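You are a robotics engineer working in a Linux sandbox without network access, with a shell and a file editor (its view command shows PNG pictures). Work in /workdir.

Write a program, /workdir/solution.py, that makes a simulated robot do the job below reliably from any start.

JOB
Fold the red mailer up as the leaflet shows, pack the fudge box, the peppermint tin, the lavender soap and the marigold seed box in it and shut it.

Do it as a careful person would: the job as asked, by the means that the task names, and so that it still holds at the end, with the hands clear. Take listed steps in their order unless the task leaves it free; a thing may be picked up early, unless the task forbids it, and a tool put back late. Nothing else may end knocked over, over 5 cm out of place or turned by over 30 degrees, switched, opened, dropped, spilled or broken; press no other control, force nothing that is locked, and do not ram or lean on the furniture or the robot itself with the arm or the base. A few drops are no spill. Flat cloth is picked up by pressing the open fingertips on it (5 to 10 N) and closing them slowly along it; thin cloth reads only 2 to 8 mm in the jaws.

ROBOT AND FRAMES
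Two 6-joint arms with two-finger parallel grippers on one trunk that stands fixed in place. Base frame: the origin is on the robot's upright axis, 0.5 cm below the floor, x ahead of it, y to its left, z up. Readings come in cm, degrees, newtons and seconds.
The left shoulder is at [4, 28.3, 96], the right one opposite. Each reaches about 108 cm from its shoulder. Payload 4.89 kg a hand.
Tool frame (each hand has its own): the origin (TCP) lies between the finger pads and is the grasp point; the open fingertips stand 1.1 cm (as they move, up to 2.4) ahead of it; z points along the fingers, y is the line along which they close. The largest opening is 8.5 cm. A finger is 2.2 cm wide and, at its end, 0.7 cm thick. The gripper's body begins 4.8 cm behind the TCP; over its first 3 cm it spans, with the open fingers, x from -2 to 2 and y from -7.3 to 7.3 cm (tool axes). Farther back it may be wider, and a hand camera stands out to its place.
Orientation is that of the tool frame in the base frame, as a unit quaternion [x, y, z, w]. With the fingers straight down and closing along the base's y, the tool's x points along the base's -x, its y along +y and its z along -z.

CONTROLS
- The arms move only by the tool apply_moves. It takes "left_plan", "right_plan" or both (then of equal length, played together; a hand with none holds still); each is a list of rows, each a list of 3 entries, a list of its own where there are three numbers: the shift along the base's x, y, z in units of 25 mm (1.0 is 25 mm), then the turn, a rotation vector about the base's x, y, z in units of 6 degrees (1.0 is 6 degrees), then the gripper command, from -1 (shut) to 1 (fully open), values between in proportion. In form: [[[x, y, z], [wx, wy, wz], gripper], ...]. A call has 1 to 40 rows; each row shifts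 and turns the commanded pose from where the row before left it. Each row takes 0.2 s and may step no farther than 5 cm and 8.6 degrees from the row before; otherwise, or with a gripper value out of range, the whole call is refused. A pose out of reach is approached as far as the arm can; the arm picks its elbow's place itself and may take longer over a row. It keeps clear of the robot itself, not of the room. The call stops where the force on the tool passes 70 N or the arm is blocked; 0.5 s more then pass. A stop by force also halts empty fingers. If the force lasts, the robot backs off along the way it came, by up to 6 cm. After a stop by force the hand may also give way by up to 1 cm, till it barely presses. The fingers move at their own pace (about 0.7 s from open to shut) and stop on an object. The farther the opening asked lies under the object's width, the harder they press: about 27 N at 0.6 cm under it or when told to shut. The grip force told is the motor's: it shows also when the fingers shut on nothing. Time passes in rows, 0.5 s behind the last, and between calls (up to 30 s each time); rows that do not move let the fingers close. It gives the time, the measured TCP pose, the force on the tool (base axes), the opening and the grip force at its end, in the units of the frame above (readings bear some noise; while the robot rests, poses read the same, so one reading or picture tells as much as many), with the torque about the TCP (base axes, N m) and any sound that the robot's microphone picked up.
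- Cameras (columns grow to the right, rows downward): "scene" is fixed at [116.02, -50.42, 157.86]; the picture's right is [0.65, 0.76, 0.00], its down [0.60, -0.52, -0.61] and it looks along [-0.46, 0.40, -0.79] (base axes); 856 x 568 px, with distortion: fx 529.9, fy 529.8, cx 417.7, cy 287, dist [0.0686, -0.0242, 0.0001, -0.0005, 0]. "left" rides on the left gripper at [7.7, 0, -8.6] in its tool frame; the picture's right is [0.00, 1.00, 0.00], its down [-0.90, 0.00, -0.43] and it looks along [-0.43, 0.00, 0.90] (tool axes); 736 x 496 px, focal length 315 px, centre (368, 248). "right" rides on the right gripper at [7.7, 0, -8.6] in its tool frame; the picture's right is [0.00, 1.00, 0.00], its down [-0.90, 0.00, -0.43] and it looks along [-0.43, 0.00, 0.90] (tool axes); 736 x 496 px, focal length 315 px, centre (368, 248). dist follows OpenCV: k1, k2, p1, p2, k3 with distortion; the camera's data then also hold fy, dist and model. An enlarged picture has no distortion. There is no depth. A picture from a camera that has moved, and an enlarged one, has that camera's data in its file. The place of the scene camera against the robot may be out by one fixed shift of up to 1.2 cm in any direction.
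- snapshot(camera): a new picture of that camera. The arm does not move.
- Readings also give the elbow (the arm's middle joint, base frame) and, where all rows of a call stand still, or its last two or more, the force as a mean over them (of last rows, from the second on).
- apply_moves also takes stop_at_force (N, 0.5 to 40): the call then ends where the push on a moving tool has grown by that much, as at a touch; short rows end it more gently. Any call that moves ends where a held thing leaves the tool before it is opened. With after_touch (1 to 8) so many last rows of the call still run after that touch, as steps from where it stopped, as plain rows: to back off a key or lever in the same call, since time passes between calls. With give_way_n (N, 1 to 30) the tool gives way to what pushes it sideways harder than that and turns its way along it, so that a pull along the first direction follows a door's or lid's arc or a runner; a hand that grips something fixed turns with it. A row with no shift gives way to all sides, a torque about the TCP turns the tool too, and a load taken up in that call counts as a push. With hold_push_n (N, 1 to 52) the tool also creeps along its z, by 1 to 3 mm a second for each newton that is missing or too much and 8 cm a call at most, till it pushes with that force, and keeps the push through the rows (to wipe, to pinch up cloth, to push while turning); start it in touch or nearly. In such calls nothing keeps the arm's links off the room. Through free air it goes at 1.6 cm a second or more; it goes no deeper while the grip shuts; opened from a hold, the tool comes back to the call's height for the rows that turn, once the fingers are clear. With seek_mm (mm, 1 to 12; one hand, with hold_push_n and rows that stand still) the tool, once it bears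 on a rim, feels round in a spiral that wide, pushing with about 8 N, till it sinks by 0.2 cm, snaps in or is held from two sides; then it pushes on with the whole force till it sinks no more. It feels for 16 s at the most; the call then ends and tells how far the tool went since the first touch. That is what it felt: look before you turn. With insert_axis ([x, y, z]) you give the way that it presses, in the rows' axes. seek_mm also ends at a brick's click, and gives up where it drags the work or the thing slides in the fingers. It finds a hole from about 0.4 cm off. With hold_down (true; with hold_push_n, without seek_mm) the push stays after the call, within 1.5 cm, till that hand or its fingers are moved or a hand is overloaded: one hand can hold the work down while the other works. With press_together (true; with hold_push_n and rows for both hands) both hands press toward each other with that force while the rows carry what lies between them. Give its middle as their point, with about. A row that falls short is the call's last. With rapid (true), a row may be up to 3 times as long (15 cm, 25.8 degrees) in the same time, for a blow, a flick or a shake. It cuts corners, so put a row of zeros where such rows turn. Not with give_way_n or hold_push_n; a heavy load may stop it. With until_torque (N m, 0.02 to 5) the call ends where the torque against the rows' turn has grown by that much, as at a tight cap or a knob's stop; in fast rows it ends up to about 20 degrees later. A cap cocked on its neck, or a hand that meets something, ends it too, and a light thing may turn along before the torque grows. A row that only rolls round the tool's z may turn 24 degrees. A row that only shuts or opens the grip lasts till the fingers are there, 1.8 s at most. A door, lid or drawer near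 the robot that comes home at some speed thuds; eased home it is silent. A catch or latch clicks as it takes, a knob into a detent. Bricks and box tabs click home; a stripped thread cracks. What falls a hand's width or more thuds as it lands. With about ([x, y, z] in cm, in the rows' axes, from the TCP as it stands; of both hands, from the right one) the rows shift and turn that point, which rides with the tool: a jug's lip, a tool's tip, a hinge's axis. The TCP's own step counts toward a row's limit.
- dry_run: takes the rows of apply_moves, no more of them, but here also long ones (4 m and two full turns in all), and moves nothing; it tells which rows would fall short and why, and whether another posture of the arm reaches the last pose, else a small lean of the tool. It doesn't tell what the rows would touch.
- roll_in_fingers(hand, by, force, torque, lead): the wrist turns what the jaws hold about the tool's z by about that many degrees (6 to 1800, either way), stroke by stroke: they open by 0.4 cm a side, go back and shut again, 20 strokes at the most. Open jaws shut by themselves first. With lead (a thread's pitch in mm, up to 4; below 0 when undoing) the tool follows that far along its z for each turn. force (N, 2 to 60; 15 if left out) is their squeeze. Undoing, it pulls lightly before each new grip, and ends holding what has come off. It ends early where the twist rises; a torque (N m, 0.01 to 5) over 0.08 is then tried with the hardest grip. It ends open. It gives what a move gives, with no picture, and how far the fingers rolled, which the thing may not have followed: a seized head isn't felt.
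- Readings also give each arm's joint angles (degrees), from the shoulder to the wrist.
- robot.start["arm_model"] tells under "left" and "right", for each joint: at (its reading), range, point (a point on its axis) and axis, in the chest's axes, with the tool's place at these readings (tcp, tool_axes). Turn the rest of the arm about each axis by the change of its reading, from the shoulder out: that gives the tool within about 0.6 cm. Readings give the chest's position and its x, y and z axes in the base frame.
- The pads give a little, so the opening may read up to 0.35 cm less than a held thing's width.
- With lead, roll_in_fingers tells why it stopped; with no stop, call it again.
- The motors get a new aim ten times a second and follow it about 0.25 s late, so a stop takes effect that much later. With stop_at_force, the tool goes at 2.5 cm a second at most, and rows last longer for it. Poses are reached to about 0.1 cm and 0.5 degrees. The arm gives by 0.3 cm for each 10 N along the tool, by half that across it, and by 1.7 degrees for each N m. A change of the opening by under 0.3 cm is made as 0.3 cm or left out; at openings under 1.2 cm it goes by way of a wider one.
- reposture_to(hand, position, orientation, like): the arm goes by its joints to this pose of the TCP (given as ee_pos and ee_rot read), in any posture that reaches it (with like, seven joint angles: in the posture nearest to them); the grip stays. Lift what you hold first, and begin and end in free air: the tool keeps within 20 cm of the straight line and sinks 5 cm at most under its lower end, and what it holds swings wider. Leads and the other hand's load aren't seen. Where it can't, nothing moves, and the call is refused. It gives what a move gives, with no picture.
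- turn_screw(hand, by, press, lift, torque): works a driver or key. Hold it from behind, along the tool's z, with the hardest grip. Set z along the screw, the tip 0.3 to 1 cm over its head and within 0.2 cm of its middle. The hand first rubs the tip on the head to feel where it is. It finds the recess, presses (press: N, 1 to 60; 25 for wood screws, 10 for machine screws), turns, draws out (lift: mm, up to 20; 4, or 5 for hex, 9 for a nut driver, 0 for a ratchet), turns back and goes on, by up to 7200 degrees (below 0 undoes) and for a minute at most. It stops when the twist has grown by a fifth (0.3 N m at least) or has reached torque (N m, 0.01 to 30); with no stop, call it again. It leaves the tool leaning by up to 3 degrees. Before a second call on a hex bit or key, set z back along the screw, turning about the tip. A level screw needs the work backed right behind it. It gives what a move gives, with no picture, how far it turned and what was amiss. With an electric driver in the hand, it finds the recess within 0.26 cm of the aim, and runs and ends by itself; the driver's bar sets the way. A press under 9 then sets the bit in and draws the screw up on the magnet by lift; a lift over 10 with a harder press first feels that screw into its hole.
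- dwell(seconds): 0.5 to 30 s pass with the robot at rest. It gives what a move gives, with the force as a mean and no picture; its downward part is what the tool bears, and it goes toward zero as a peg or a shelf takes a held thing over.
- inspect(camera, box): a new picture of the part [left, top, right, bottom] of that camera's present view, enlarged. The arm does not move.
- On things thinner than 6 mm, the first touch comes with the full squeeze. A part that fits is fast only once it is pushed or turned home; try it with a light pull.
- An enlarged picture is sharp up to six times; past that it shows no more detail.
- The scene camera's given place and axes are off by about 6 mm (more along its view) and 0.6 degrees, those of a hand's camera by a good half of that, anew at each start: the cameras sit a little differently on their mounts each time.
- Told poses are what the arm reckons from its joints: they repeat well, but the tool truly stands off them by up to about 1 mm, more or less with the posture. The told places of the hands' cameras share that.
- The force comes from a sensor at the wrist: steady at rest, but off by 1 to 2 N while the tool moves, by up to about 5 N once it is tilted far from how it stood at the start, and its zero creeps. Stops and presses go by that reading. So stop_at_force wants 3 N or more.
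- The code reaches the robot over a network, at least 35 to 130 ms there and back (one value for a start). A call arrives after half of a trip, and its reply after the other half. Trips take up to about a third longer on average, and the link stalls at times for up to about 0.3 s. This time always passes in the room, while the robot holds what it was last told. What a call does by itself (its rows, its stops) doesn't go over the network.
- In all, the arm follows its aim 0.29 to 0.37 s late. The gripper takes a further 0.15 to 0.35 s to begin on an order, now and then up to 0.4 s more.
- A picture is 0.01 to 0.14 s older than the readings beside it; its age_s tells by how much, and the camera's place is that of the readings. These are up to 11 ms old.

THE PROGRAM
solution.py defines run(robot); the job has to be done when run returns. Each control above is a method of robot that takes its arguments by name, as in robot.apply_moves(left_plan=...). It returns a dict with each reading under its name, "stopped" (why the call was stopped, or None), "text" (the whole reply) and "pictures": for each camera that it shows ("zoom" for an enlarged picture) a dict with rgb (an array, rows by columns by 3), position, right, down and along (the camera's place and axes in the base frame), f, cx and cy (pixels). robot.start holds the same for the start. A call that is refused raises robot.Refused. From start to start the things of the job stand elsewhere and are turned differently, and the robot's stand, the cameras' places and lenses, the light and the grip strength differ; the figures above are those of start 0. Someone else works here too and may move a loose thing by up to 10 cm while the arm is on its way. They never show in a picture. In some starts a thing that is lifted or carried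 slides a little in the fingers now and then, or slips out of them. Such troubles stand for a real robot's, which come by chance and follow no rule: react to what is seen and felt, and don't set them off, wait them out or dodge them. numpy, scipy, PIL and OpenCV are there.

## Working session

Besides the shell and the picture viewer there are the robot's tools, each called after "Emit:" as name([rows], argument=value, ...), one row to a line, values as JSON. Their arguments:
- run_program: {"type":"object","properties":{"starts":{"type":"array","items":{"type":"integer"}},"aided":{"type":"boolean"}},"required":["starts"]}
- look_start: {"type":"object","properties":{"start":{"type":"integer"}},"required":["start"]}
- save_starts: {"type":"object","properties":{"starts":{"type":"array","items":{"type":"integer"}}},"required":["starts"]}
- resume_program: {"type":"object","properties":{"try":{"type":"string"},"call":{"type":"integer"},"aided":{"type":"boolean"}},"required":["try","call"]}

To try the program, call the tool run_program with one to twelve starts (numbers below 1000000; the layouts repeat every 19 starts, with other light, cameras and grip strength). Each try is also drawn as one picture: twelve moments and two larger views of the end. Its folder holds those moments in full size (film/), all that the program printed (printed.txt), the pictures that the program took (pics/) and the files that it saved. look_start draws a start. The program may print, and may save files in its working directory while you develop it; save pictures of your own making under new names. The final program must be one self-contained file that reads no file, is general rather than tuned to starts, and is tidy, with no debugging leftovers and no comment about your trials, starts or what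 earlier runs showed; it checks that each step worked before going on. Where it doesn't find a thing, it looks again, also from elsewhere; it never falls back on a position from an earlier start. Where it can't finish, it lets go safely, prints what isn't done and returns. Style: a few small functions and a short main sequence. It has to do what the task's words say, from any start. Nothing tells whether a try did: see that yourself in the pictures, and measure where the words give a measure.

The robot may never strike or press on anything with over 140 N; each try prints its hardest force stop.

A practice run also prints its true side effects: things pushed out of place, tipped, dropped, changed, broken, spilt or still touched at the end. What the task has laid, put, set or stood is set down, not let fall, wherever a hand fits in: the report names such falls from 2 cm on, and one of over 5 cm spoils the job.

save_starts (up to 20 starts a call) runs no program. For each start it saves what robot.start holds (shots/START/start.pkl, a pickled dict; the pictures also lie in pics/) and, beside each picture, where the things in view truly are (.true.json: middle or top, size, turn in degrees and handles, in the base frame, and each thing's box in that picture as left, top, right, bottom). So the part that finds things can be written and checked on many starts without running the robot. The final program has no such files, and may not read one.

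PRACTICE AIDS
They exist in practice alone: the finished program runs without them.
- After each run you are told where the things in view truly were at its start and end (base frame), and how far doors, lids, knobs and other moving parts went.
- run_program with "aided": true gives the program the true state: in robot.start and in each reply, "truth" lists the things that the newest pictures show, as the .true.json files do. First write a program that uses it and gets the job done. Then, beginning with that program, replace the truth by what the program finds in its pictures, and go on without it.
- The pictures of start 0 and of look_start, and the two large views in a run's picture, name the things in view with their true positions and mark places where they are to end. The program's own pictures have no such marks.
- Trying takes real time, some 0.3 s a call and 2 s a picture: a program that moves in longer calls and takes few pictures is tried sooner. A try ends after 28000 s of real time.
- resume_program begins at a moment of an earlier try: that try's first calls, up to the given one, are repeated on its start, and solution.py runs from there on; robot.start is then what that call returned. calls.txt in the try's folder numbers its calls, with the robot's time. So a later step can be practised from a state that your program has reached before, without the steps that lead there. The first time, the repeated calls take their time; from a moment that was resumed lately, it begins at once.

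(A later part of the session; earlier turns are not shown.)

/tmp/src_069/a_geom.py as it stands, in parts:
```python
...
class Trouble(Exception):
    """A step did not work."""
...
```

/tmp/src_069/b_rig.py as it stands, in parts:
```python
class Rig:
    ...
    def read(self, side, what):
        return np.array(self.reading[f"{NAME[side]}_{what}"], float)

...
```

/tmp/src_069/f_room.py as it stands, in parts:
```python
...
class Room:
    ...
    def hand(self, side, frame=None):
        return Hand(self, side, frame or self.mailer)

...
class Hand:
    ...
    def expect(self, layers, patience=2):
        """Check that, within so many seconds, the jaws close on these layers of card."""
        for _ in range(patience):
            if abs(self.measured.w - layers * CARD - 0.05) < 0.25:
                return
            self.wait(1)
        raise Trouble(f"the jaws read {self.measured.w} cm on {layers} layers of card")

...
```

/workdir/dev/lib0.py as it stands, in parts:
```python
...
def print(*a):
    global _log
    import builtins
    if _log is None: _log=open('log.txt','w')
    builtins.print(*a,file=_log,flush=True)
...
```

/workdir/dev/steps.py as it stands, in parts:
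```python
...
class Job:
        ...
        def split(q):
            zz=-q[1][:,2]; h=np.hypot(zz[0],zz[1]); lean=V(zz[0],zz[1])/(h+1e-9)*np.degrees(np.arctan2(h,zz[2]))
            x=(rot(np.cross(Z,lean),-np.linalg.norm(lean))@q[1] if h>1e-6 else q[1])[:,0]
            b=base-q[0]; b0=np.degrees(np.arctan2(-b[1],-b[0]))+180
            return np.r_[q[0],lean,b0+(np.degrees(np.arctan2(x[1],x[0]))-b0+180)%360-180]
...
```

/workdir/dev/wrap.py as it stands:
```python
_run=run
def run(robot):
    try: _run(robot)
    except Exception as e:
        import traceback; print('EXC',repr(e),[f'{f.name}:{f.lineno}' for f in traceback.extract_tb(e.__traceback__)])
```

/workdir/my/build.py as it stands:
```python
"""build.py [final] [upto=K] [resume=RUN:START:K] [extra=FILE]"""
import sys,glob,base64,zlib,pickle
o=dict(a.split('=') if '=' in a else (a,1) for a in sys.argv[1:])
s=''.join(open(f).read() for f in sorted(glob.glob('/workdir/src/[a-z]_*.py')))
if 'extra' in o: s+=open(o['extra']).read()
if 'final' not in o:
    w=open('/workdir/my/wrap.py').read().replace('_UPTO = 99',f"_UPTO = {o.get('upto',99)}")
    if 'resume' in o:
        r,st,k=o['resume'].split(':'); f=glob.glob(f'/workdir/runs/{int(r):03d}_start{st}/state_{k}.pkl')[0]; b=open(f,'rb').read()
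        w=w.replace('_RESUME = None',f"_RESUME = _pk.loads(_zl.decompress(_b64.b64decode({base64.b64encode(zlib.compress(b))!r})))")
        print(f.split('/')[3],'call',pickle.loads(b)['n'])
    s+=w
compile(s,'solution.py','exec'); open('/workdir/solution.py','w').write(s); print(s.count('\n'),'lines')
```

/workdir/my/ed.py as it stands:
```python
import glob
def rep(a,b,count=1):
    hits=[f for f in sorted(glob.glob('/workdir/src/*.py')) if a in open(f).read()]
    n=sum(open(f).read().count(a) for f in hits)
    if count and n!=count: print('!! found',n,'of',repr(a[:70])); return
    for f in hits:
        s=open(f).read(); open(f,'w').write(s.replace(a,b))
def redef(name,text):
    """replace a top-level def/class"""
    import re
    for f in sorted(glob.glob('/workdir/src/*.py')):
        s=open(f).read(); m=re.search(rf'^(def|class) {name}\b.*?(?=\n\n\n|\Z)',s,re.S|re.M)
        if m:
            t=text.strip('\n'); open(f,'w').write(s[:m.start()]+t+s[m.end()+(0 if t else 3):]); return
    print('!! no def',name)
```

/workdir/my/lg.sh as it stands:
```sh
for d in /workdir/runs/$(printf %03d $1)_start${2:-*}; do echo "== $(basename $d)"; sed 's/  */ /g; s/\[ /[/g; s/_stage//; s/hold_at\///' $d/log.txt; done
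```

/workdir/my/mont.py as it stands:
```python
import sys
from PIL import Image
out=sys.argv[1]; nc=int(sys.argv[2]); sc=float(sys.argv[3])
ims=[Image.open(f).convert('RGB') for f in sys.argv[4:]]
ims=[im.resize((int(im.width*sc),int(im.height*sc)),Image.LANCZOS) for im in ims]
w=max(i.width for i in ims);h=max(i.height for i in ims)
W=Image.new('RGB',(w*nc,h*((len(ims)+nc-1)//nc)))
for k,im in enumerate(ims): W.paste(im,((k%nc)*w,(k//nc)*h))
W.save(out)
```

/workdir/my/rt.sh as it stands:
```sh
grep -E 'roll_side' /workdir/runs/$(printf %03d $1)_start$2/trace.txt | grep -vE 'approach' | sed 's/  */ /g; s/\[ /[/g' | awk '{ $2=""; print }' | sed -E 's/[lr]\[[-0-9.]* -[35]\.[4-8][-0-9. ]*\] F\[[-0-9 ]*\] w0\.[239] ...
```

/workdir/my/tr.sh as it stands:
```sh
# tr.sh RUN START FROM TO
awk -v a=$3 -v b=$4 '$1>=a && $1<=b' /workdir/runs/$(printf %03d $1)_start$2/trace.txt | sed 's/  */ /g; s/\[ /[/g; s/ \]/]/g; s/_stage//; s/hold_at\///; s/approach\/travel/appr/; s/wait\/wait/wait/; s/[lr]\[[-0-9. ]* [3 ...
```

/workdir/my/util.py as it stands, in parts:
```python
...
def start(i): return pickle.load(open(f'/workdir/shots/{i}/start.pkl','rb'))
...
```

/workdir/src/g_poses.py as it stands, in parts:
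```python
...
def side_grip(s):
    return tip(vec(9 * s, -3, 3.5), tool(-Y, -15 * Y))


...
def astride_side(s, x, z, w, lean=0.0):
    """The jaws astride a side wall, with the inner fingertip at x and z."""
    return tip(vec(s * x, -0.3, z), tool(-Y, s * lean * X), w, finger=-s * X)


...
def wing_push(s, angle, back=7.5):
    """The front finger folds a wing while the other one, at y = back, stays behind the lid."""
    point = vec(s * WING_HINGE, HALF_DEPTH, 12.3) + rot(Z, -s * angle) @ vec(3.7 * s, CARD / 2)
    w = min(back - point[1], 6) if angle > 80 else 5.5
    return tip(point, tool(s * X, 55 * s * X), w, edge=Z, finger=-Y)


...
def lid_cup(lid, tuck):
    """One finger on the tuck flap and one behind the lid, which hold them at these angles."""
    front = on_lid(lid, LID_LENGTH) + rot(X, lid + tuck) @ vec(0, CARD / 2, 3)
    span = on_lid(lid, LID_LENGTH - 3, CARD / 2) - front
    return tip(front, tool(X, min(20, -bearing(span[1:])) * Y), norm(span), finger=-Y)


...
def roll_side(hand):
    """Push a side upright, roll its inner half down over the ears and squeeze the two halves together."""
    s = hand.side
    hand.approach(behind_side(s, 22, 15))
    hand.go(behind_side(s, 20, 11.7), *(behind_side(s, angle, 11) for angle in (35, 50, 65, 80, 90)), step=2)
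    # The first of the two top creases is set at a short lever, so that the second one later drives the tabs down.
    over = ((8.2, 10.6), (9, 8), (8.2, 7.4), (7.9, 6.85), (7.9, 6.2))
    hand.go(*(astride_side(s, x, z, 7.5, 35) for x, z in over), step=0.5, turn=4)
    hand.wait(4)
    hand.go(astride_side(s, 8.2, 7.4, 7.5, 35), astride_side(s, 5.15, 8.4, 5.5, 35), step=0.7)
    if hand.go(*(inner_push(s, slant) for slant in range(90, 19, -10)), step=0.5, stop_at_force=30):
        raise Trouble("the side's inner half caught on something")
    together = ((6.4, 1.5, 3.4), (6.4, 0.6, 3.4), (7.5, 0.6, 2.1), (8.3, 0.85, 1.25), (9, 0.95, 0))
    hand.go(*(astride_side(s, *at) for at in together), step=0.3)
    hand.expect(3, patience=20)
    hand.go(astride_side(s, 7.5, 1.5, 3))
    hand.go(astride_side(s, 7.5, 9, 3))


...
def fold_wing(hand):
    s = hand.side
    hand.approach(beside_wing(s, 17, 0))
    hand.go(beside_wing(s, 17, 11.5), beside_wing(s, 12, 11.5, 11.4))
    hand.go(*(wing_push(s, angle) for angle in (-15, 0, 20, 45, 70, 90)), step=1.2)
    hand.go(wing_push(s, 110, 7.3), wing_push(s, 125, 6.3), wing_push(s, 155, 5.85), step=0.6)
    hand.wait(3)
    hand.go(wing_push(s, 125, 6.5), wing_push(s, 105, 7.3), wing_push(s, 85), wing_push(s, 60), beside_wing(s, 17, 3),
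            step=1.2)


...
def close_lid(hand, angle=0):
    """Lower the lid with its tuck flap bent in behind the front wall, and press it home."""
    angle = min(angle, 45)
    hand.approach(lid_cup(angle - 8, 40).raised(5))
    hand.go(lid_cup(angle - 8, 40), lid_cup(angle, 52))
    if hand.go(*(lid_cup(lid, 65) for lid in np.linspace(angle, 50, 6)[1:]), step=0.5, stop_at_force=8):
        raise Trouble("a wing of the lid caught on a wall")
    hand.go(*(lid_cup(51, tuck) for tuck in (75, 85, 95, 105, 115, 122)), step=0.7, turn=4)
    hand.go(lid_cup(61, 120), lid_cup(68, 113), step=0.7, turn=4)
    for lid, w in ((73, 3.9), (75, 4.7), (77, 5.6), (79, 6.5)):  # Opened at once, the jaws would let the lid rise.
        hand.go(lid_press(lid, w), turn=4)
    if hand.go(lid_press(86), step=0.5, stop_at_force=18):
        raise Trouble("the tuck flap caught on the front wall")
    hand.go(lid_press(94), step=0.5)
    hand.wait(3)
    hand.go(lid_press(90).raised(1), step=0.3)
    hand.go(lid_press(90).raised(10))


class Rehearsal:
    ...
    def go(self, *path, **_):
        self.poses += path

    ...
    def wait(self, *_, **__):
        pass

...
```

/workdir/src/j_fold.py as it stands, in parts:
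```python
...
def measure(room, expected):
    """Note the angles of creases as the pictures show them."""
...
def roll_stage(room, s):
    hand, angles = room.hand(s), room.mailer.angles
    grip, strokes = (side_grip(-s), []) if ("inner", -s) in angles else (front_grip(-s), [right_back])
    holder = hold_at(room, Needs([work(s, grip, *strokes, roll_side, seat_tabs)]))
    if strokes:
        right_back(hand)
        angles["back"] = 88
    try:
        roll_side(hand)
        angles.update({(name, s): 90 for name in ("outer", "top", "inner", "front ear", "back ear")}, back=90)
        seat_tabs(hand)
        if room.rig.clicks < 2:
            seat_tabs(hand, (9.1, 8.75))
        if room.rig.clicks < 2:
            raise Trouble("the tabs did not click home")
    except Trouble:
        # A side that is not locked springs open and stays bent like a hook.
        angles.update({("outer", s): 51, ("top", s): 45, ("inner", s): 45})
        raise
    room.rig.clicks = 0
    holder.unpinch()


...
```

```bash
cd /workdir && cat > /tmp/e.py <<'E'
import sys; sys.path.insert(0,'/workdir/my')
from ed import *
rep('''    hand.expect(3, patience=20)
''','''    hand.expect(3, patience=40)
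    hand.wait(4)
''')
rep('''    grip, strokes = (side_grip(-s), [])''','''    rolled = {"back": 90, **{(name, s): 90 for name in ("outer", "top", "inner", "front ear", "back ear")}}
    if ("inner", s) in angles:
        measure(room, {("outer", s): 51})
        angles.update(rolled if angles["outer", s] > 75 else {})
    grip, strokes = (side_grip(-s), [])''')
rep('''angles.update({(name, s): 90 for name in ("outer", "top", "inner", "front ear", "back ear")}, back=90)''','angles.update(rolled)')
rep('# A side that is not locked springs open and stays bent like a hook.','# A side that is not locked mostly springs open and stays bent like a hook.')
E
python3 /tmp/e.py && python3 my/build.py resume=69:114:7 upto=9
```

```text
069_start114 call 280
1958 lines
```

Emit:
resume_program(try="069_start114", call=280, aided=true)

```text
start 114: the program ran to its end; ended at 853 s after 154 calls; force stops 0; side effects: none; picture: runs/073_start114/film.png
truly, at the start (base frame, cm): red mailer middle [69.3, -11.0, 74.7], turned -24.0 degrees; fudge box middle [27.6, -10.3, 75.5], turned 25.0 degrees; red mailer inside top [69.5, -10.7, 74.8], turned -24.0 degrees; peppermint tin middle [47.9, 10.3, 75.4], turned 142.0 degrees; lavender soap middle [107.8, -23.0, 75.6], turned -62.0 degrees; marigold seed box middle [97.4, -13.9, 75.5], turned -35.0 degrees; mailer leaflet middle [69.9, 28.2, 87.8], turned -7.0 degrees; red mailer left lid wing middle [67.0, 9.2, 74.7], turned to 0.0 degrees (shut 90.0, open 0.0); red mailer front wall middle [65.7, -19.0, 74.7], turned to 0.0 degrees (shut 90.0, open 0.0); red mailer right front ear middle [76.2, -23.7, 74.7], turned to -0.0 degrees (shut 90.0, open 0.0); red mailer left back ear middle [62.5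, 1.6, 74.7], turned to 0.0 degrees (shut 90.0, open 0.0); red mailer left inner wall middle [51.7, -3.0, 74.7], turned to 0.0 degrees (shut 90.0, open 0.0); red mailer left wall top middle [54.8, -4.4, 74.7], turned to 0.0 degrees (shut 90.0, open 0.0); red mailer left front ear middle [55.3, -14.1, 74.7], turned to -0.0 degrees (shut 90.0, open 0.0); red mailer left outer wall middle [57.9, -5.8, 74.7], turned to -0.0 degrees (shut 90.0, open 0.0); red mailer lid middle [76.6, 4.9, 74.7], turned to -0.0 degrees (shut 90.0, open 0.0)
truly, at the end (base frame, cm): red mailer middle [58.0, -6.0, 74.7], turned -60.0 degrees; fudge box middle [27.6, -10.3, 75.5], turned 25.0 degrees; red mailer inside top [58.3, -5.8, 74.8], turned -60.0 degrees; peppermint tin middle [30.0, 9.1, 75.4], turned 126.0 degrees; lavender soap middle [107.8, -23.0, 75.6], turned -62.0 degrees; marigold seed box middle [97.4, -13.9, 75.5], turned -35.0 degrees; mailer leaflet middle [69.9, 28.2, 87.8], turned -7.0 degrees; black piano key middle [64.2, 54.8, 75.9], turned -96.0 degrees; red mailer right lid wing middle [68.2, -12.2, 86.5], turned to 0.6 degrees (shut 90.0, open 0.0)
truly, parts that move: red mailer left lid wing turns from 90 (shut) to 0 (open) degrees: 0 at the start, 0 to 0.3 on the way, 0.3 at the end; red mailer front wall turns from 90 (shut) to 0 (open) degrees: 0 at the start, 0 to 156.8 on the way, 90.1 at the end; red mailer right front ear turns from 90 (shut) to 0 (open) degrees: -0 at the start, -64.3 to 159.7 on the way, 89.5 at the end; red mailer left back ear turns from 90 (shut) to 0 (open) degrees: 0 at the start, -68.6 to 146.9 on the way, 89.5 at the end; red mailer left inner wall turns from 90 (shut) to 0 (open) degrees: 0 at the start, 0 to 109.6 on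 the way, 85.9 at the end; red mailer left wall top turns from 90 (shut) to 0 (open) degrees: 0 at the start, 0 to 98.1 on the way, 93.5 at the end; red mailer left front ear turns from 90 (shut) to 0 (open) degrees: -0 at the start, -64.3 to 161.1 on the way, 89.5 at the end; red mailer left outer wall turns from 90 (shut) to 0 (open) degrees: -0 at the start, -0 to 90.2 on the way, 89.6 at the end
```

```bash
cd /workdir && sh my/rt.sh 73 114; sh my/lg.sh 73 114 | grep -E 'heard|TROU|STOP|END|place';  python3 my/build.py resume=69:103:16
```

```text
302  r[13.2 -0.3 12.7] F[2 0 0] w4.32 e[-3 0 1] 1 rbe=88 riw=3 row=85 rwt=4
303  r[12. -0.3 5.5] F[4 -2 7] w7.72 g2 e[-5 0 1] 1 rbe=91 row=90 rwt=12
304  r[12. -0.3 5.5] F[4 -2 6] w7.72 g2 e[-5 0 1] 1
305  r[8.7 -0.3 8.5] F[5 -1 2] w5.85 e[-5 0 1] 1 riw=12 rwt=26
306  r[8. -0.3 5.8] F[-24 -2 15] w4.01 g16 e[0 1 1] -0 rfe=89 riw=76 rwt=89
307  r[8.2 -0.3 3.5] F[-24 -3 6] w4.9 g16 e[2 1 1] -0
308  r[8.2 -0.3 3.5] F[-22 -2 5] w4.9 g16 e[4 1 1] -0 riw=79
309  r[8.3 -0.3 3.5] F[-22 -2 4] w4.9 g16 e[4 1 1] -0 rwt=86
310  r[8.3 -0.3 3.5] F[-22 -3 4] w4.9 g16 e[4 1 1] -0 riw=81
311  r[8.3 -0.4 3.5] F[-21 -4 5] w4.83 g16 e[4 1 1] -0
312  r[8.3 -0.4 3.5] F[-21 -3 5] w4.83 g16 e[4 1 1] -0 riw=84 rwt=83
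313  r[8.3 -0.4 3.5] F[-21 -4 4] w4.83 g17 e[4 1 1] -0
314  r[8.3 -0.4 3.5] F[-21 -5 6] w4.83 g16 e[4 1 1] -0 riw=86
315  r[8.3 -0.4 3.5] F[-20 -5 5] w4.83 g16 e[4 1 1] -0 rwt=81
316  r[8.3 -0.4 3.5] F[-20 -5 6] w4.79 g16 e[4 1 1] -0 riw=89
317  r[8.3 -0.4 3.5] F[-21 -5 5] w4.79 g16 e[4 1 1] -0
318  r[8.3 -0.4 3.5] F[-20 -4 3] w4.79 g17 e[4 1 1] -0 riw=91 rwt=78
319  r[8.3 -0.4 3.5] F[-21 -5 4] w4.79 g16 e[4 1 1] -0
320  r[8.3 -0.4 3.5] F[-20 -5 5] w4.76 g16 e[4 1 1] -0 riw=93
321  r[8.3 -0.4 3.5] F[-20 -3 4] w4.76 g16 e[4 1 1] -0 rwt=76
322  r[8.3 -0.4 3.5] F[-20 -4 5] w4.76 g16 e[4 1 1] -0 riw=95
323  r[8.3 -0.4 3.5] F[-20 -3 4] w4.76 g16 e[4 1 1] -0
324  r[8.3 -0.4 3.5] F[-20 -4 5] w4.73 g16 e[4 1 1] -0 riw=97
325  r[8.3 -0.4 3.5] F[-21 -4 4] w4.73 g16 e[4 1 1] -0 rwt=74
326  r[8.3 -0.4 3.5] F[-20 -5 4] w4.73 g16 e[4 1 1] -0
327  r[8.3 -0.4 3.5] F[-20 -3 4] w4.73 g16 e[4 1 1] -0 riw=100
328  r[8.3 -0.4 3.5] F[-19 -5 4] w4.69 g16 e[4 1 1] -0
329  r[8.3 -0.4 3.5] F[-20 -4 5] w4.69 g16 e[4 1 1] -0
330  r[8.3 -0.4 3.5] F[-20 -4 3] w4.69 g15 e[4 1 1] -0 riw=102 rwt=72
331  r[8.3 -0.4 3.5] F[-20 -4 4] w4.69 g15 e[4 1 1] -0
332  r[8.3 -0.4 3.5] F[-19 -4 4] w4.62 g16 e[4 1 1] -0
333  r[8.4 -0.4 3.5] F[-20 -4 5] w4.62 g15 e[4 1 1] -0 riw=104
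334  r[8.4 -0.4 3.5] F[-20 -5 5] w4.62 g16 e[4 1 1] -0
335  r[8.4 -0.4 3.5] F[-20 -4 3] w4.56 g16 e[4 1 1] -0 riw=108 rwt=70
336  r[8.4 -0.4 3.5] F[-19 -3 3] w4.56 g16 e[4 1 1] -0
337  r[8.4 -0.4 3.5] F[-19 -4 4] w4.52 g16 e[4 1 1] -0 riw=111
338  r[8.4 -0.4 3.5] F[-19 -4 3] w4.52 g16 e[4 1 1] -0
339  r[8.4 -0.4 3.5] F[-19 -3 2] w4.52 g16 e[4 1 1] -0
340  r[8.4 -0.4 3.5] F[-20 -4 4] w4.52 g16 e[4 1 1] -0
341  r[8.4 -0.4 3.5] F[-19 -4 4] w4.52 g16 e[4 1 1] -0
342  r[8.4 -0.4 3.5] F[-19 -4 4] w4.52 g16 e[4 1 1] -0
343  r[8.4 -0.4 3.5] F[-19 -4 3] w4.52 g15 e[4 1 1] -0
344  r[8.4 -0.4 3.5] F[-19 -4 3] w4.52 g16 e[4 1 1] -0
345  r[8.4 -0.4 3.5] F[-20 -4 3] w4.52 g16 e[4 1 1] -0
346  r[8.4 -0.4 3.5] F[-19 -4 3] w4.52 g15 e[4 1 1] -0
347  r[8.4 -0.4 3.5] F[-19 -4 3] w4.52 g16 e[4 1 1] -0
378  r[13.2 -0.3 12.7] F[1 -1 0] w4.35 e[0 -1 1] -0
379  r[11.9 -0.4 5.7] F[0 -3 12] w7.72 g6 e[0 -1 1] -0 riw=70
380  r[12. -0.3 5.6] F[0 -4 11] w7.72 g6 e[0 -1 1] 1
381  r[8.7 -0.3 8.5] F[2 -1 0] w5.47 e[0 -1 1] 1 rbe=89 riw=66 row=85
382  r[8.9 -0.3 5.1] F[-3 -1 0] w3.57 g1 e[1 0 1] -0 riw=108 row=88
383  r[9. -0.3 3.3] F[0 0 -6] w0.92 g36 e[1 0 3] -0 tilt1 rwt=71
384  r[9. -0.3 3.3] F[0 0 -6] w0.92 g36 e[1 0 3] -0 tilt1
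385  r[9.1 -0.3 3.9] F[0 0 0] w2.99 e[0 -1 1] 1
386  r[9.1 -0.3 11.4] F[0 0 -1] w2.99 e[0 -1 1] 1
411  l[-13.3 -0.3 12.7] F[0 -2 0] w4.35 e[0 -2 1] -0 lbe=89 liw=4 low=84 lwt=9
412  l[-11.9 -0.2 5.5] F[-1 0 5] w7.62 g3 e[0 -2 1] -0 liw=8 low=88 lwt=91
413  l[-11.9 -0.2 5.4] F[0 -1 4] w7.62 g2 e[0 -2 1] -0 liw=6 lwt=94
414  l[-8.7 -0.2 8.5] F[-1 -2 0] w5.47 e[0 -2 1] -0 liw=3 lwt=66
415  l[-9. -0.3 5.2] F[1 -1 1] w3.33 g1 e[-2 -2 1] -0 lfe=90 liw=61 lwt=98
416  l[-8.8 -0.3 3.5] F[4 -2 2] w1.9 g28 e[-3 -2 2] 1 tilt1 liw=94 lwt=76
417  l[-8.9 -0.3 3.4] F[3 0 1] w1.77 g22 e[-3 -2 2] 1 tilt1 liw=98 lwt=74
418  l[-9.1 -0.3 3.4] F[-1 -1 1] w1.05 g32 e[-2 -2 2] 1 tilt1 liw=110 low=90 lwt=69
419  l[-9.1 -0.2 3.3] F[1 -1 -1] w0.92 g28 e[-1 -2 2] -0 tilt1 lwt=72
420  l[-9.1 -0.3 3.9] F[0 -1 0] w2.99 e[-1 -2 1] -0 liw=103 lwt=76
421  l[-9. -0.2 11.4] F[0 -1 0] w2.99 e[0 -1 1] -0
 place 1 [54.4 -2.6] -54
 TROUBLE 347 the jaws read 4.52 cm on 3 layers of card ['roll', 'roll_side', 'expect']
 place 1 [54.1 -2. ] -54
 389 roll/seat_tabs heard: click, click
 place 3 [58.1 -6. ] -60
 424 roll/seat_tabs heard: click, click
END 434 t=853 bw=89 fw=90 lbe=90 lfe=90 liw=86 low=90 lwt=94 rbe=90 rfe=90 riw=86 row=90 rwt=94
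069_start103 call 644
1958 lines
```

Emit:
resume_program(try="069_start103", call=644, aided=true)

```text
start 103: the program ran to its end; ended at 1351 s after 99 calls; force stops 0; side effects: none; picture: runs/074_start103/film.png
truly, at the start (base frame, cm): red mailer middle [68.8, -9.1, 75.1], turned 20.0 degrees; fudge box middle [26.8, -10.3, 76.0], turned 65.0 degrees; red mailer inside top [68.6, -8.7, 75.3], turned 20.0 degrees; peppermint tin middle [35.1, 2.4, 75.9], turned -82.0 degrees; lavender soap middle [97.8, -12.0, 76.0], turned 101.0 degrees; marigold seed box middle [90.7, -20.8, 75.8], turned 28.0 degrees; red mailer tuck flap middle [59.8, 15.0, 75.1], turned to -0.0 degrees (shut 90.0, open 0.0); red mailer left lid wing middle [52.8, 3.6, 75.1], turned to 0.0 degrees (shut 90.0, open 0.0); red mailer lid middle [62.7, 7.3, 75.1], turned to -0.0 degrees (shut 90.0, open 0.0); mailer leaflet middle [64.0, 32.9, 88.2], turned -1.0 degrees; red mailer back wall middle [65.7, -0.8, 75.1], turned to -0.0 degrees (shut 90.0, open 0.0); red mailer left back ear middle [55.0, -5.0, 75.1], turned to 0.0 degrees (shut 90.0, open 0.0); red mailer right lid wing middle [72.5, 11.0, 75.1], turned to 0.0 degrees (shut 90.0, open 0.0); red mailer right back ear middle [76.5, 3.1, 75.1], turned to 0.0 degrees (shut 90.0, open 0.0); red mailer left outer wall middle [57.1, -13.5, 75.1], turned to -0.0 degrees (shut 90.0, open 0.0); red mailer left front ear middle [61.1, -21.2, 75.1], turned to -0.0 degrees (shut 90.0, open 0.0)
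truly, at the end (base frame, cm): red mailer middle [53.9, -7.6, 75.1], turned -39.0 degrees; fudge box middle [51.6, -5.4, 76.3], turned -129.0 degrees; red mailer inside top [54.2, -7.3, 75.3], turned -39.0 degrees; peppermint tin middle [51.6, -4.9, 78.3], turned 49.0 degrees; lavender soap middle [56.8, -9.2, 76.3], turned -128.0 degrees; marigold seed box middle [56.9, -9.2, 78.2], turned 51.0 degrees; mailer leaflet middle [64.0, 32.9, 88.2], turned -1.0 degrees; red mailer tuck flap middle [53.6, -7.9, 93.1], turned to 44.9 degrees (shut 90.0, open 0.0); red mailer right lid wing middle [61.4, -11.6, 85.9], turned to 86.3 degrees (shut 90.0, open 0.0)
truly, parts that move: red mailer tuck flap turns from 90 (shut) to 0 (open) degrees: -0 at the start, -0 to 81 on the way, 44.9 at the end; red mailer left lid wing turns from 90 (shut) to 0 (open) degrees: 0 at the start, -0.5 to 150.4 on the way, 85 at the end; red mailer lid turns from 90 (shut) to 0 (open) degrees: -0 at the start, -12 to 34.7 on the way, 17.6 at the end; red mailer back wall turns from 90 (shut) to 0 (open) degrees: -0 at the start, -0 to 159.4 on the way, 91 at the end; red mailer left back ear turns from 90 (shut) to 0 (open) degrees: 0 at the start, -68.6 to 148.2 on the way, 89.5 at the end; red mailer right lid wing turns from 90 (shut) to 0 (open) degrees: 0 at the start, 0 to 151.3 on the way, 86.3 at the end; red mailer right back ear turns from 90 (shut) to 0 (open) degrees: 0 at the start, -68.6 to 148.2 on the way, 89.5 at the end; red mailer left outer wall turns from 90 (shut) to 0 (open) degrees: -0 at the start, -0 to 90.4 on the way, 89.6 at the end
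Stopped because a wing of the lid caught on a wall. Not done: shutting the lid.
```

```bash
cd /workdir && sh my/tr.sh 74 103 650 680 | cut -c1-200; sh my/lg.sh 74 103 | grep -E 'heard|TROU|STOP|END|place'
```

```text
652 lid/press l[-11.4 -3.6 8.8] F[2 0 1] w1.4 e[0 1 0] -0 riw=86 rwt=93
653 lid/press l[-11.3 -3.7 7.3] F[1 1 21] w1.66 g8 e[0 1 0] -0 
654 close_lid/appr l[-11.3 -3.7 7.2] F[2 1 21] w1.66 g8 r[-0. 9. 25.9] F[2 0 1] w5.72 e[0 1 0] -0 
655 appr/wait l[-11.3 -3.7 7.2] F[1 1 21] w1.66 g7 r[-0. 9. 25.9] F[2 1 1] w5.72 e[0 1 0] -0 
659 lid/close_lid l[-11.3 -3.8 7.2] F[1 0 21] w1.66 g8 r[-0. 6.7 20.3] F[1 1 2] w5.44 e[0 0 0] -0 l=3 row=90
660 lid/close_lid l[-11.3 -3.8 7.4] F[2 0 4] w1.44 g1 r[-0. -0.4 16.4] F[2 -2 5] w4.43 g3 e[0 -1 0] -0 llw=87 l=34 tf=66
661 let_go l[-11.2 -3.8 7.2] F[3 0 1] w3.46 r[0. -0.3 16.3] F[2 0 4] w5.26 g1 e[0 -1 0] -0 
662 let_go l[-16.2 -3.8 10.8] F[3 0 1] w3.46 r[0. -0.3 16.3] F[3 0 4] w5.26 g1 e[0 -1 0] -0 
663 let_go l[-16.2 -3.8 10.8] F[3 0 0] w3.46 r[0.1 -0.2 16.2] F[1 2 2] w7.24 e[0 -1 0] -0 tf=53
664 let_go l[-16.2 -3.8 10.8] F[2 1 1] w3.46 r[0.1 1.7 21.9] F[1 1 1] w7.24 e[0 -1 0] -0 llw=85 l=16 tf=45
665 rest/travel l[-16.2 -3.8 10.7] F[3 0 0] w3.46 e[0 -1 0] -0 
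666 travel/wait l[-16.2 -3.8 10.8] F[3 0 0] w3.46 e[0 -1 0] -0 
667 rest/travel e[0 -1 0] -0 
668 travel/wait e[0 -1 0] -0 
672 press/appr l[-11.4 -3.7 11.5] F[2 0 1] w1.4 e[0 0 0] -0 
673 appr/wait l[-11.4 -3.7 11.5] F[2 1 1] w1.4 e[0 0 0] -0 
677 lid/press l[-11.4 -3.7 8.8] F[2 0 1] w1.4 e[0 0 0] -0 
678 lid/press l[-11.4 -3.7 7.2] F[0 1 21] w1.69 g8 e[0 0 0] -0 
679 close_lid/appr l[-11.4 -3.7 7.2] F[1 0 21] w1.69 g9 r[-0.1 4.9 25.2] F[2 1 1] w5.72 e[0 0 0] -0 
680 appr/wait l[-11.4 -3.7 7.2] F[1 1 21] w1.69 g9 r[-0.1 4.8 25.2] F[2 0 1] w5.72 e[0 0 0] -0 
 place 13 [54. -7.6] -39
 TROUBLE 660 a wing of the lid caught on a wall ['shut', 'lid', 'close_lid']
 place 13 [53.9 -7.6] -39
 TROUBLE 685 a wing of the lid caught on a wall ['shut', 'lid', 'close_lid']
 place 13 [53.9 -7.6] -39
 TROUBLE 710 a wing of the lid caught on a wall ['shut', 'lid', 'close_lid']
 place 13 [53.9 -7.6] -39
 TROUBLE 735 a wing of the lid caught on a wall ['shut', 'lid', 'close_lid']
END 743 t=1350 bw=91 fw=90 lbe=90 lfe=90 liw=85 llw=85 low=90 lwt=94 l=18 riw=86 rlw=86 row=90 rwt=93 tf=45
```

```bash
cd /workdir && cat > my/wg.py <<'E'
import glob,re,sys,os
for d in sorted(glob.glob('runs/'+sys.argv[1]+'_start*')):
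    if not os.path.exists(d+'/trace.txt'): continue
    A={}; pk={}; out=None
    for l in open(d+'/trace.txt'):
        A.update({a:int(b) for a,b in re.findall(r'(\w+)=(-?\d+)',l)})
        for k in('rlw','llw'): pk[k]=max(pk.get(k,0),A.get(k,0))
        if 'close_lid' in l.split()[1] and not out: out=f"{pk['rlw']}>{A.get('rlw')} {pk['llw']}>{A.get('llw')}"
    if out: print(d[5:].replace('start',''),out,'CAUGHT' if 'wing of' in open(d+'/log.txt').read() else '',end=' | ')
E
python3 my/wg.py '05[468]'; python3 my/wg.py '069'; echo; grep fold_wing runs/069_start103/trace.txt | grep -v appr | sed 's/  */ /g' | cut -d' ' -f1,3- | cut -c1-170 | head -5
```

```text
054_13 154>88 151>86  | 054_15 152>88 152>85  | 054_16 151>88 147>85  | 054_18 151>87 152>87  | 054_7 153>88 149>85  | 054_9 150>86 155>90  | 056_12 151>87 152>87  | 056_14 151>86 152>87  | 056_19 152>87 152>87  | 056_20 152>87 151>86  | 056_22 153>88 154>88  | 056_28 152>87 152>79  | 056_30 149>86 150>86  | 056_34 151>86 151>86  | 056_5 151>86 151>87  | 056_7 152>86 149>85  | 058_21 150>86 150>86  | 058_23 152>87 153>87  | 058_25 149>85 150>86  | 058_27 150>86 154>88  | 058_29 152>87 151>86  | 058_35 152>87 152>87  | 058_36 152>87 151>86  | 058_37 154>88 153>87  | 069_100 153>88 154>88  | 069_102 152>87 152>87  | 069_103 151>86 150>85 CAUGHT | 069_104 151>86 150>86  | 069_106 151>86 151>86 CAUGHT | 069_107 154>88 153>87  | 069_114 154>86 154>86  | 069_117 153>87 154>88  | 
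387 l[-9. -3.6 5.9] F[-1 1 7] w0.97 g31 r[13.7 11.4 12.6] F[1 2 3] w5.47 e[-1 1 0] -0 
388 l[-9. -3.7 5.9] F[-2 0 8] w0.97 g31 r[10.7 4.7 12.6] F[3 3 2] w5.47 e[0 1 2] -0 tilt1 rlw=85
389 l[-9.1 -3.6 5.9] F[-3 1 8] w0.97 g31 r[ 7.6 4.8 12.9] F[4 1 3] w1.87 e[-1 2 1] 1 tilt1 rlw=151
390 l[-9. -3.6 5.9] F[-3 1 8] w0.97 g31 r[ 7.6 4.8 12.9] F[3 2 3] w1.91 e[-1 1 1] 1 tilt1 
391 l[-9. -3.6 5.9] F[-1 1 8] w0.97 g31 r[18.7 2.9 13.5] F[0 1 2] w5.51 e[-1 1 0] 1 bw=91 rlw=86
```

```bash
cd /workdir && cat > /tmp/e.py <<'E'
import sys; sys.path.insert(0,'/workdir/my')
from ed import *
rep('wing_push(s, 155, 5.85)','wing_push(s, 164, 5.85)')
rep('''stop_at_force=8):
        raise Trouble("a wing''','''stop_at_force=10):
        hand.go(*(lid_cup(lid, 60) for lid in np.linspace(30, -16, 6)), step=0.7)
        hand.wait(3)
        raise Trouble("a wing''')
rep('''    over = ((8.2, 10.6), (9, 8), (8.2, 7.4), (7.9, 6.85), (7.9, 6.2))
    hand.go(*(astride_side(s, x, z, 7.5, 35) for x, z in over), step=0.5, turn=4)
''','''    opening = np.linspace((10.5, 11.1, 4.3, 15), (8.4, 10.3, 7.5, 35), 9)
    over = ((x, z, 7.5, 35) for x, z in ((9, 8), (8.2, 7.4), (7.9, 6.85), (7.9, 6.2)))
    hand.go(*(astride_side(s, *at) for at in (*opening, *over)), step=0.5)
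''')
E
python3 /tmp/e.py && python3 my/build.py resume=69:103:16
```

```text
069_start103 call 644
1961 lines
```

Emit:
resume_program(try="069_start103", call=644, aided=true)

```text
start 103: the program ran to its end; ended at 1384 s after 107 calls; force stops 0; side effects: none; picture: runs/075_start103/film.png
truly, at the start (base frame, cm): red mailer middle [68.8, -9.1, 75.1], turned 20.0 degrees; fudge box middle [26.8, -10.3, 76.0], turned 65.0 degrees; red mailer inside top [68.6, -8.7, 75.3], turned 20.0 degrees; peppermint tin middle [35.1, 2.4, 75.9], turned -82.0 degrees; lavender soap middle [97.8, -12.0, 76.0], turned 101.0 degrees; marigold seed box middle [90.7, -20.8, 75.8], turned 28.0 degrees; red mailer tuck flap middle [59.8, 15.0, 75.1], turned to -0.0 degrees (shut 90.0, open 0.0); red mailer left lid wing middle [52.8, 3.6, 75.1], turned to 0.0 degrees (shut 90.0, open 0.0); red mailer lid middle [62.7, 7.3, 75.1], turned to -0.0 degrees (shut 90.0, open 0.0); mailer leaflet middle [64.0, 32.9, 88.2], turned -1.0 degrees; red mailer back wall middle [65.7, -0.8, 75.1], turned to -0.0 degrees (shut 90.0, open 0.0); red mailer left back ear middle [55.0, -5.0, 75.1], turned to 0.0 degrees (shut 90.0, open 0.0); red mailer right lid wing middle [72.5, 11.0, 75.1], turned to 0.0 degrees (shut 90.0, open 0.0); red mailer right back ear middle [76.5, 3.1, 75.1], turned to 0.0 degrees (shut 90.0, open 0.0); red mailer left outer wall middle [57.1, -13.5, 75.1], turned to -0.0 degrees (shut 90.0, open 0.0); red mailer left front ear middle [61.1, -21.2, 75.1], turned to -0.0 degrees (shut 90.0, open 0.0)
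truly, at the end (base frame, cm): red mailer middle [53.9, -7.6, 75.1], turned -39.0 degrees; fudge box middle [51.6, -5.4, 76.3], turned -129.0 degrees; red mailer inside top [54.1, -7.3, 75.3], turned -39.0 degrees; peppermint tin middle [51.5, -4.9, 78.3], turned 49.0 degrees; lavender soap middle [56.8, -9.2, 76.3], turned -128.0 degrees; marigold seed box middle [56.9, -9.2, 78.2], turned 51.0 degrees; mailer leaflet middle [64.0, 32.9, 88.2], turned -1.0 degrees; red mailer tuck flap middle [53.9, -7.5, 93.3], turned to 44.9 degrees (shut 90.0, open 0.0); red mailer right lid wing middle [61.5, -11.4, 86.1], turned to 86.3 degrees (shut 90.0, open 0.0)
truly, parts that move: red mailer tuck flap turns from 90 (shut) to 0 (open) degrees: -0 at the start, -0 to 72.7 on the way, 44.9 at the end; red mailer left lid wing turns from 90 (shut) to 0 (open) degrees: 0 at the start, 0 to 87 on the way, 84.8 at the end; red mailer lid turns from 90 (shut) to 0 (open) degrees: -0 at the start, -0 to 35.1 on the way, 15.6 at the end; red mailer back wall turns from 90 (shut) to 0 (open) degrees: -0 at the start, -0 to 91.2 on the way, 90.6 at the end; red mailer left back ear turns from 90 (shut) to 0 (open) degrees: 0 at the start, 0 to 0 on the way, 0 at the end; red mailer right lid wing turns from 90 (shut) to 0 (open) degrees: 0 at the start, 0 to 87 on the way, 86.3 at the end; red mailer right back ear turns from 90 (shut) to 0 (open) degrees: 0 at the start, 0 to 0 on the way, 0 at the end; red mailer left outer wall turns from 90 (shut) to 0 (open) degrees: -0 at the start, -0 to 90.4 on the way, 89.6 at the end
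Stopped because a wing of the lid caught on a wall. Not done: shutting the lid.
```

```bash
cd /workdir && grep -E 'close_lid|fold_wing' runs/075_start103/trace.txt | grep -v appr | grep = | sed 's/  */ /g' | cut -d' ' -f1,3- | cut -c1-170; sh my/lg.sh 75 103 | grep -E 'heard|TROU|STOP|END|meas ';  python3 my/build.py resume=69:114:7 upto=8
```

```text
659 l[-11.4 -3.7 7.3] F[ 0 1 22] w1.69 g8 r[-0. 6.7 20.3] F[2 1 1] w5.44 e[0 0 0] -0 l=3 row=90
660 l[-11.4 -3.7 7.4] F[1 0 4] w1.44 g1 r[-0. -0.3 16.3] F[1 1 3] w5.29 g1 e[ 0 -1 0] -0 llw=87 l=35 tf=59
661 l[-11.4 -3.7 7.4] F[1 0 4] w1.44 g1 r[ 0.1 10. 20.2] F[1 0 1] w5.33 e[ 0 -1 0] -0 llw=85 l=15 tf=45
687 l[-11.3 -3.8 7.4] F[2 0 4] w1.4 r[ 0. -0.2 16.3] F[3 1 3] w5.18 e[ 0 -1 0] -0 llw=87 l=35 tf=58
688 l[-11.3 -3.8 7.4] F[2 0 4] w1.4 g1 r[ 0. 9.9 20.3] F[1 0 1] w5.33 e[ 0 -1 0] -0 llw=85 l=16 tf=45
714 l[-11.4 -3.8 7.4] F[ 2 -1 4] w1.48 g2 r[ 0. -0.2 16.4] F[1 2 2] w5.26 g1 e[ 0 -1 0] -0 llw=87 l=35 tf=59
715 l[-11.4 -3.8 7.4] F[2 0 4] w1.48 g1 r[-0.1 9.9 20.1] F[1 1 1] w5.18 e[ 0 -1 0] -0 llw=85 l=16 tf=45
740 l[-11.4 -3.8 7.2] F[ 2 2 21] w1.69 g8 r[-0. 2.8 19. ] F[1 1 2] w5.72 e[ 0 -1 0] -0 l=19
741 l[-11.4 -3.8 7.4] F[2 1 4] w1.44 g2 r[ 0. -0.2 16.4] F[-1 2 6] w5.36 g1 e[ 0 -1 0] -0 l=29 tf=73
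742 l[-11.4 -3.8 7.4] F[2 0 4] w1.44 g1 r[-0. 10. 20.1] F[2 0 1] w5.18 e[ 0 -1 0] -0 l=16 tf=45
 TROUBLE 662 a wing of the lid caught on a wall ['shut', 'lid', 'close_lid']
 meas 673 p9 tuck:48 lid:15 | 
 TROUBLE 689 a wing of the lid caught on a wall ['shut', 'lid', 'close_lid']
 meas 700 p18 tuck:48 lid:15 | 
 TROUBLE 716 a wing of the lid caught on a wall ['shut', 'lid', 'close_lid']
 meas 727 p27 tuck:48 lid:18 | 
 TROUBLE 743 a wing of the lid caught on a wall ['shut', 'lid', 'close_lid']
END 751 t=1384 bw=91 fw=90 liw=84 llw=85 low=90 lwt=95 l=16 riw=86 rlw=86 row=90 rwt=93 tf=45
069_start114 call 280
1961 lines
```

Emit:
resume_program(try="069_start114", call=280, aided=true)

```text
start 114: the program ran to its end; ended at 633 s after 45 calls; force stops 0; side effects: none; picture: runs/076_start114/film.png
truly, at the start (base frame, cm): red mailer middle [69.3, -11.0, 74.7], turned -24.0 degrees; fudge box middle [27.6, -10.3, 75.5], turned 25.0 degrees; red mailer inside top [69.5, -10.7, 74.8], turned -24.0 degrees; peppermint tin middle [47.9, 10.3, 75.4], turned 142.0 degrees; lavender soap middle [107.8, -23.0, 75.6], turned -62.0 degrees; marigold seed box middle [97.4, -13.9, 75.5], turned -35.0 degrees; mailer leaflet middle [69.9, 28.2, 87.8], turned -7.0 degrees; red mailer left lid wing middle [67.0, 9.2, 74.7], turned to 0.0 degrees (shut 90.0, open 0.0); red mailer front wall middle [65.7, -19.0, 74.7], turned to 0.0 degrees (shut 90.0, open 0.0); red mailer right front ear middle [76.2, -23.7, 74.7], turned to -0.0 degrees (shut 90.0, open 0.0); red mailer left back ear middle [62.5, 1.6, 74.7], turned to 0.0 degrees (shut 90.0, open 0.0); red mailer left inner wall middle [51.7, -3.0, 74.7], turned to 0.0 degrees (shut 90.0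, open 0.0); red mailer left wall top middle [54.8, -4.4, 74.7], turned to 0.0 degrees (shut 90.0, open 0.0); red mailer left front ear middle [55.3, -14.1, 74.7], turned to -0.0 degrees (shut 90.0, open 0.0); red mailer left outer wall middle [57.9, -5.8, 74.7], turned to -0.0 degrees (shut 90.0, open 0.0); red mailer lid middle [76.6, 4.9, 74.7], turned to -0.0 degrees (shut 90.0, open 0.0)
truly, at the end (base frame, cm): red mailer middle [54.2, -2.3, 74.7], turned -54.0 degrees; fudge box middle [27.6, -10.3, 75.5], turned 25.0 degrees; red mailer inside top [54.5, -2.0, 74.8], turned -54.0 degrees; peppermint tin middle [30.0, 9.1, 75.4], turned 126.0 degrees; lavender soap middle [107.8, -23.0, 75.6], turned -62.0 degrees; marigold seed box middle [97.4, -13.9, 75.5], turned -35.0 degrees; mailer leaflet middle [69.9, 28.2, 87.8], turned -7.0 degrees; red mailer left lid wing middle [52.8, 9.7, 86.5], turned to 0.3 degrees (shut 90.0, open 0.0)
truly, parts that move: red mailer left lid wing turns from 90 (shut) to 0 (open) degrees: 0 at the start, 0 to 0.3 on the way, 0.3 at the end; red mailer front wall turns from 90 (shut) to 0 (open) degrees: 0 at the start, 0 to 92.2 on the way, 89.8 at the end; red mailer right front ear turns from 90 (shut) to 0 (open) degrees: -0 at the start, -0 to 91.5 on the way, 89.5 at the end; red mailer left back ear turns from 90 (shut) to 0 (open) degrees: 0 at the start, 0 to 83 on the way, 82.8 at the end; red mailer left inner wall turns from 90 (shut) to 0 (open) degrees: 0 at the start, 0 to 1.4 on the way, 1.2 at the end; red mailer left wall top turns from 90 (shut) to 0 (open) degrees: 0 at the start, 0 to 5.9 on the way, 5.7 at the end; red mailer left front ear turns from 90 (shut) to 0 (open) degrees: -0 at the start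, -0 to 92.6 on the way, 92.5 at the end; red mailer left outer wall turns from 90 (shut) to 0 (open) degrees: -0 at the start, -0 to 43.9 on the way, 38.7 at the end
```

```bash
cd /workdir && sh my/rt.sh 76 114 | grep = | head -20; sh my/lg.sh 76 114 | grep -E 'heard|TROU|STOP|END'
```

```text
302  r[13.2 -0.3 12.8] F[1 -1 0] w4.32 e[-3 0 1] -0 rbe=89 riw=3 row=85 rwt=4
303  r[11.9 -0.3 5.6] F[0 -1 10] w7.65 g4 e[-4 1 1] -0 riw=6 row=90 rwt=82
304  r[12. -0.3 5.5] F[1 -2 9] w7.65 g4 e[-3 0 1] -0 rwt=87
305  r[8.7 -0.3 8.5] F[2 -1 1] w5.47 e[-3 0 1] -0 riw=3 rwt=62
306  r[8.9 -0.3 5.3] F[-2 1 3] w3.6 g1 e[-3 1 1] -0 riw=70 rwt=92
307  r[8.7 -0.4 3.3] F[-11 -1 0] w1.97 g27 e[0 0 1] -1 rfe=90 riw=94 rwt=77
308  r[8.7 -0.4 3.3] F[-9 -1 0] w1.87 g24 e[1 1 1] -1 riw=96
309  r[8.9 -0.3 3.3] F[-6 -2 2] w0.95 g22 e[-1 0 2] -0 tilt1 riw=109 rwt=71
311  r[9.1 -0.3 3.9] F[-1 0 0] w3.03 e[-3 0 1] -0 tilt1 riw=106
312  r[9. -0.3 11.3] F[0 0 -1] w3.03 e[-3 0 1] -0 rwt=74
 315 roll/seat_tabs heard: click, click
END 325 t=633 bw=88 fw=90 lbe=83 lfe=92 low=39 lwt=6 rbe=90 rfe=90 riw=87 row=90 rwt=92
```

```bash
cd /workdir && cat > solution.py <<'E'
def run(robot):
    print(robot.start['text'][:1000])
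    robot.snapshot(camera='scene'); robot.snapshot(camera='left'); robot.snapshot(camera='right')
E
```

```text
(no output)
```

Emit:
resume_program(try="075_start103", call=660)

```text
start 103: the program ran to its end; ended at 1213 s after 3 calls; force stops 0; side effects: gift box flap is still touched; gift box left roll is still touched; picture: runs/077_start103/film.png
truly, at the start (base frame, cm): red mailer middle [68.8, -9.1, 75.1], turned 20.0 degrees; fudge box middle [26.8, -10.3, 76.0], turned 65.0 degrees; red mailer inside top [68.6, -8.7, 75.3], turned 20.0 degrees; peppermint tin middle [35.1, 2.4, 75.9], turned -82.0 degrees; lavender soap middle [97.8, -12.0, 76.0], turned 101.0 degrees; marigold seed box middle [90.7, -20.8, 75.8], turned 28.0 degrees; red mailer tuck flap middle [59.8, 15.0, 75.1], turned to -0.0 degrees (shut 90.0, open 0.0); red mailer left lid wing middle [52.8, 3.6, 75.1], turned to 0.0 degrees (shut 90.0, open 0.0); red mailer lid middle [62.7, 7.3, 75.1], turned to -0.0 degrees (shut 90.0, open 0.0); mailer leaflet middle [64.0, 32.9, 88.2], turned -1.0 degrees; red mailer back wall middle [65.7, -0.8, 75.1], turned to -0.0 degrees (shut 90.0, open 0.0); red mailer left back ear middle [55.0, -5.0, 75.1], turned to 0.0 degrees (shut 90.0, open 0.0); red mailer right lid wing middle [72.5, 11.0, 75.1], turned to 0.0 degrees (shut 90.0, open 0.0); red mailer right back ear middle [76.5, 3.1, 75.1], turned to 0.0 degrees (shut 90.0, open 0.0); red mailer left outer wall middle [57.1, -13.5, 75.1], turned to -0.0 degrees (shut 90.0, open 0.0); red mailer left front ear middle [61.1, -21.2, 75.1], turned to -0.0 degrees (shut 90.0, open 0.0)
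truly, at the end (base frame, cm): red mailer middle [53.9, -7.6, 75.1], turned -39.0 degrees; peppermint tin middle [51.5, -4.9, 78.3], turned 49.0 degrees; marigold seed box middle [56.9, -9.2, 78.2], turned 51.0 degrees; red mailer tuck flap middle [51.4, -10.5, 90.0], turned to 56.3 degrees (shut 90.0, open 0.0); red mailer left wall top middle [46.9, -1.8, 81.4], turned to 93.6 degrees (shut 90.0, open 0.0); red mailer left lid wing middle [47.6, -2.0, 84.4], turned to 87.0 degrees (shut 90.0, open 0.0); red mailer left outer wall middle [46.6, -1.6, 78.3], turned to 89.6 degrees (shut 90.0, open 0.0); red mailer lid middle [55.3, -5.8, 85.8], turned to 35.6 degrees (shut 90.0, open 0.0); red mailer right lid wing middle [60.5, -12.6, 84.4], turned to 87.0 degrees (shut 90.0, open 0.0); red mailer front wall middle [50.3, -11.9, 78.2], turned to 89.9 degrees (shut 90.0, open 0.0); red mailer right wall top middle [60.8, -13.3, 81.4], turned to 92.8 degrees (shut 90.0, open 0.0); red mailer back wall middle [57.4, -3.2, 78.3], turned to 91.2 degrees (shut 90.0, open 0.0); red mailer right inner wall middle [60.5, -13.0, 78.3], turned to 86.5 degrees (shut 90.0, open 0.0); red mailer right outer wall middle [61.1, -13.5, 78.3], turned to 89.6 degrees (shut 90.0, open 0.0); mailer leaflet middle [64.0, 32.9, 88.2], turned -1.0 degrees
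truly, parts that move: red mailer tuck flap turns from 90 (shut) to 0 (open) degrees: -0 at the start, -0 to 58.9 on the way, 56.3 at the end; red mailer left lid wing turns from 90 (shut) to 0 (open) degrees: 0 at the start, 0 to 87 on the way, 87 at the end; red mailer lid turns from 90 (shut) to 0 (open) degrees: -0 at the start, -0 to 35.6 on the way, 35.6 at the end; red mailer back wall turns from 90 (shut) to 0 (open) degrees: -0 at the start, -0 to 91.2 on the way, 91.2 at the end; red mailer left back ear turns from 90 (shut) to 0 (open) degrees: 0 at the start, 0 to 0 on the way, 0 at the end; red mailer right lid wing turns from 90 (shut) to 0 (open) degrees: 0 at the start, 0 to 87 on the way, 87 at the end; red mailer right back ear turns from 90 (shut) to 0 (open) degrees: 0 at the start, 0 to 0 on the way, 0 at the end; red mailer left outer wall turns from 90 (shut) to 0 (open) degrees: -0 at the start, -0 to 90.4 on the way, 89.6 at the end
time_s: 1212.9
left_ee_pos: [42.65, -3.27, 82.29]
left_ee_rot: [-0.384, 0.804, -0.41, 0.195]
left_ft_force: [1.1, -0.9, 4.4]
left_torque: [0.15, 0.09, -0.05]
left_gripper_width: 1.44
left_grasp_force: 1.3
left_joint angles: [37.0, 42.1, 0.0, 134.1, 230.1, 88.3, 88.8]
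left_elbow: [28.29, 24.3, 127.6]
right_ee_pos: [53.73, -7.76, 91.23]
right_ee_rot: [0.932, -0.327, -0.05, 0.151]
right_ft_force: [1.9, 0.0, 2.6]
right_torque: [0.1, 0.18, -0.07]
right_gripper_width: 5.29
right_grasp_force: 0.9
right_joint angles: [25.8, 27.5, 0.0, 87.7, 98.7, 98.1, -114.3]
right_elbow: [23.3, -32.79, 133.71]
right joints allow a turn about the tool's z of: [290.0, -60.0]
chest position: [-0.01, 0.02, 95.98]
chest axes: [[1.0, 0.0, 0.0001], [0.0, 1.0, -0.0001], [-0.0001, 0.0001, 1.0]]
stopped in row 21 (right hand): the force on the tool changed by as much as was asked; the commanded pose now lies on the row's line, as far along as the tool got
```

```bash
cd /workdir/runs/077_start103 && python3 ../../my/mont.py /workdir/my/a.png 3 0.8 $(ls pics/*.png | tail -3)
```

```text
(no output)
```

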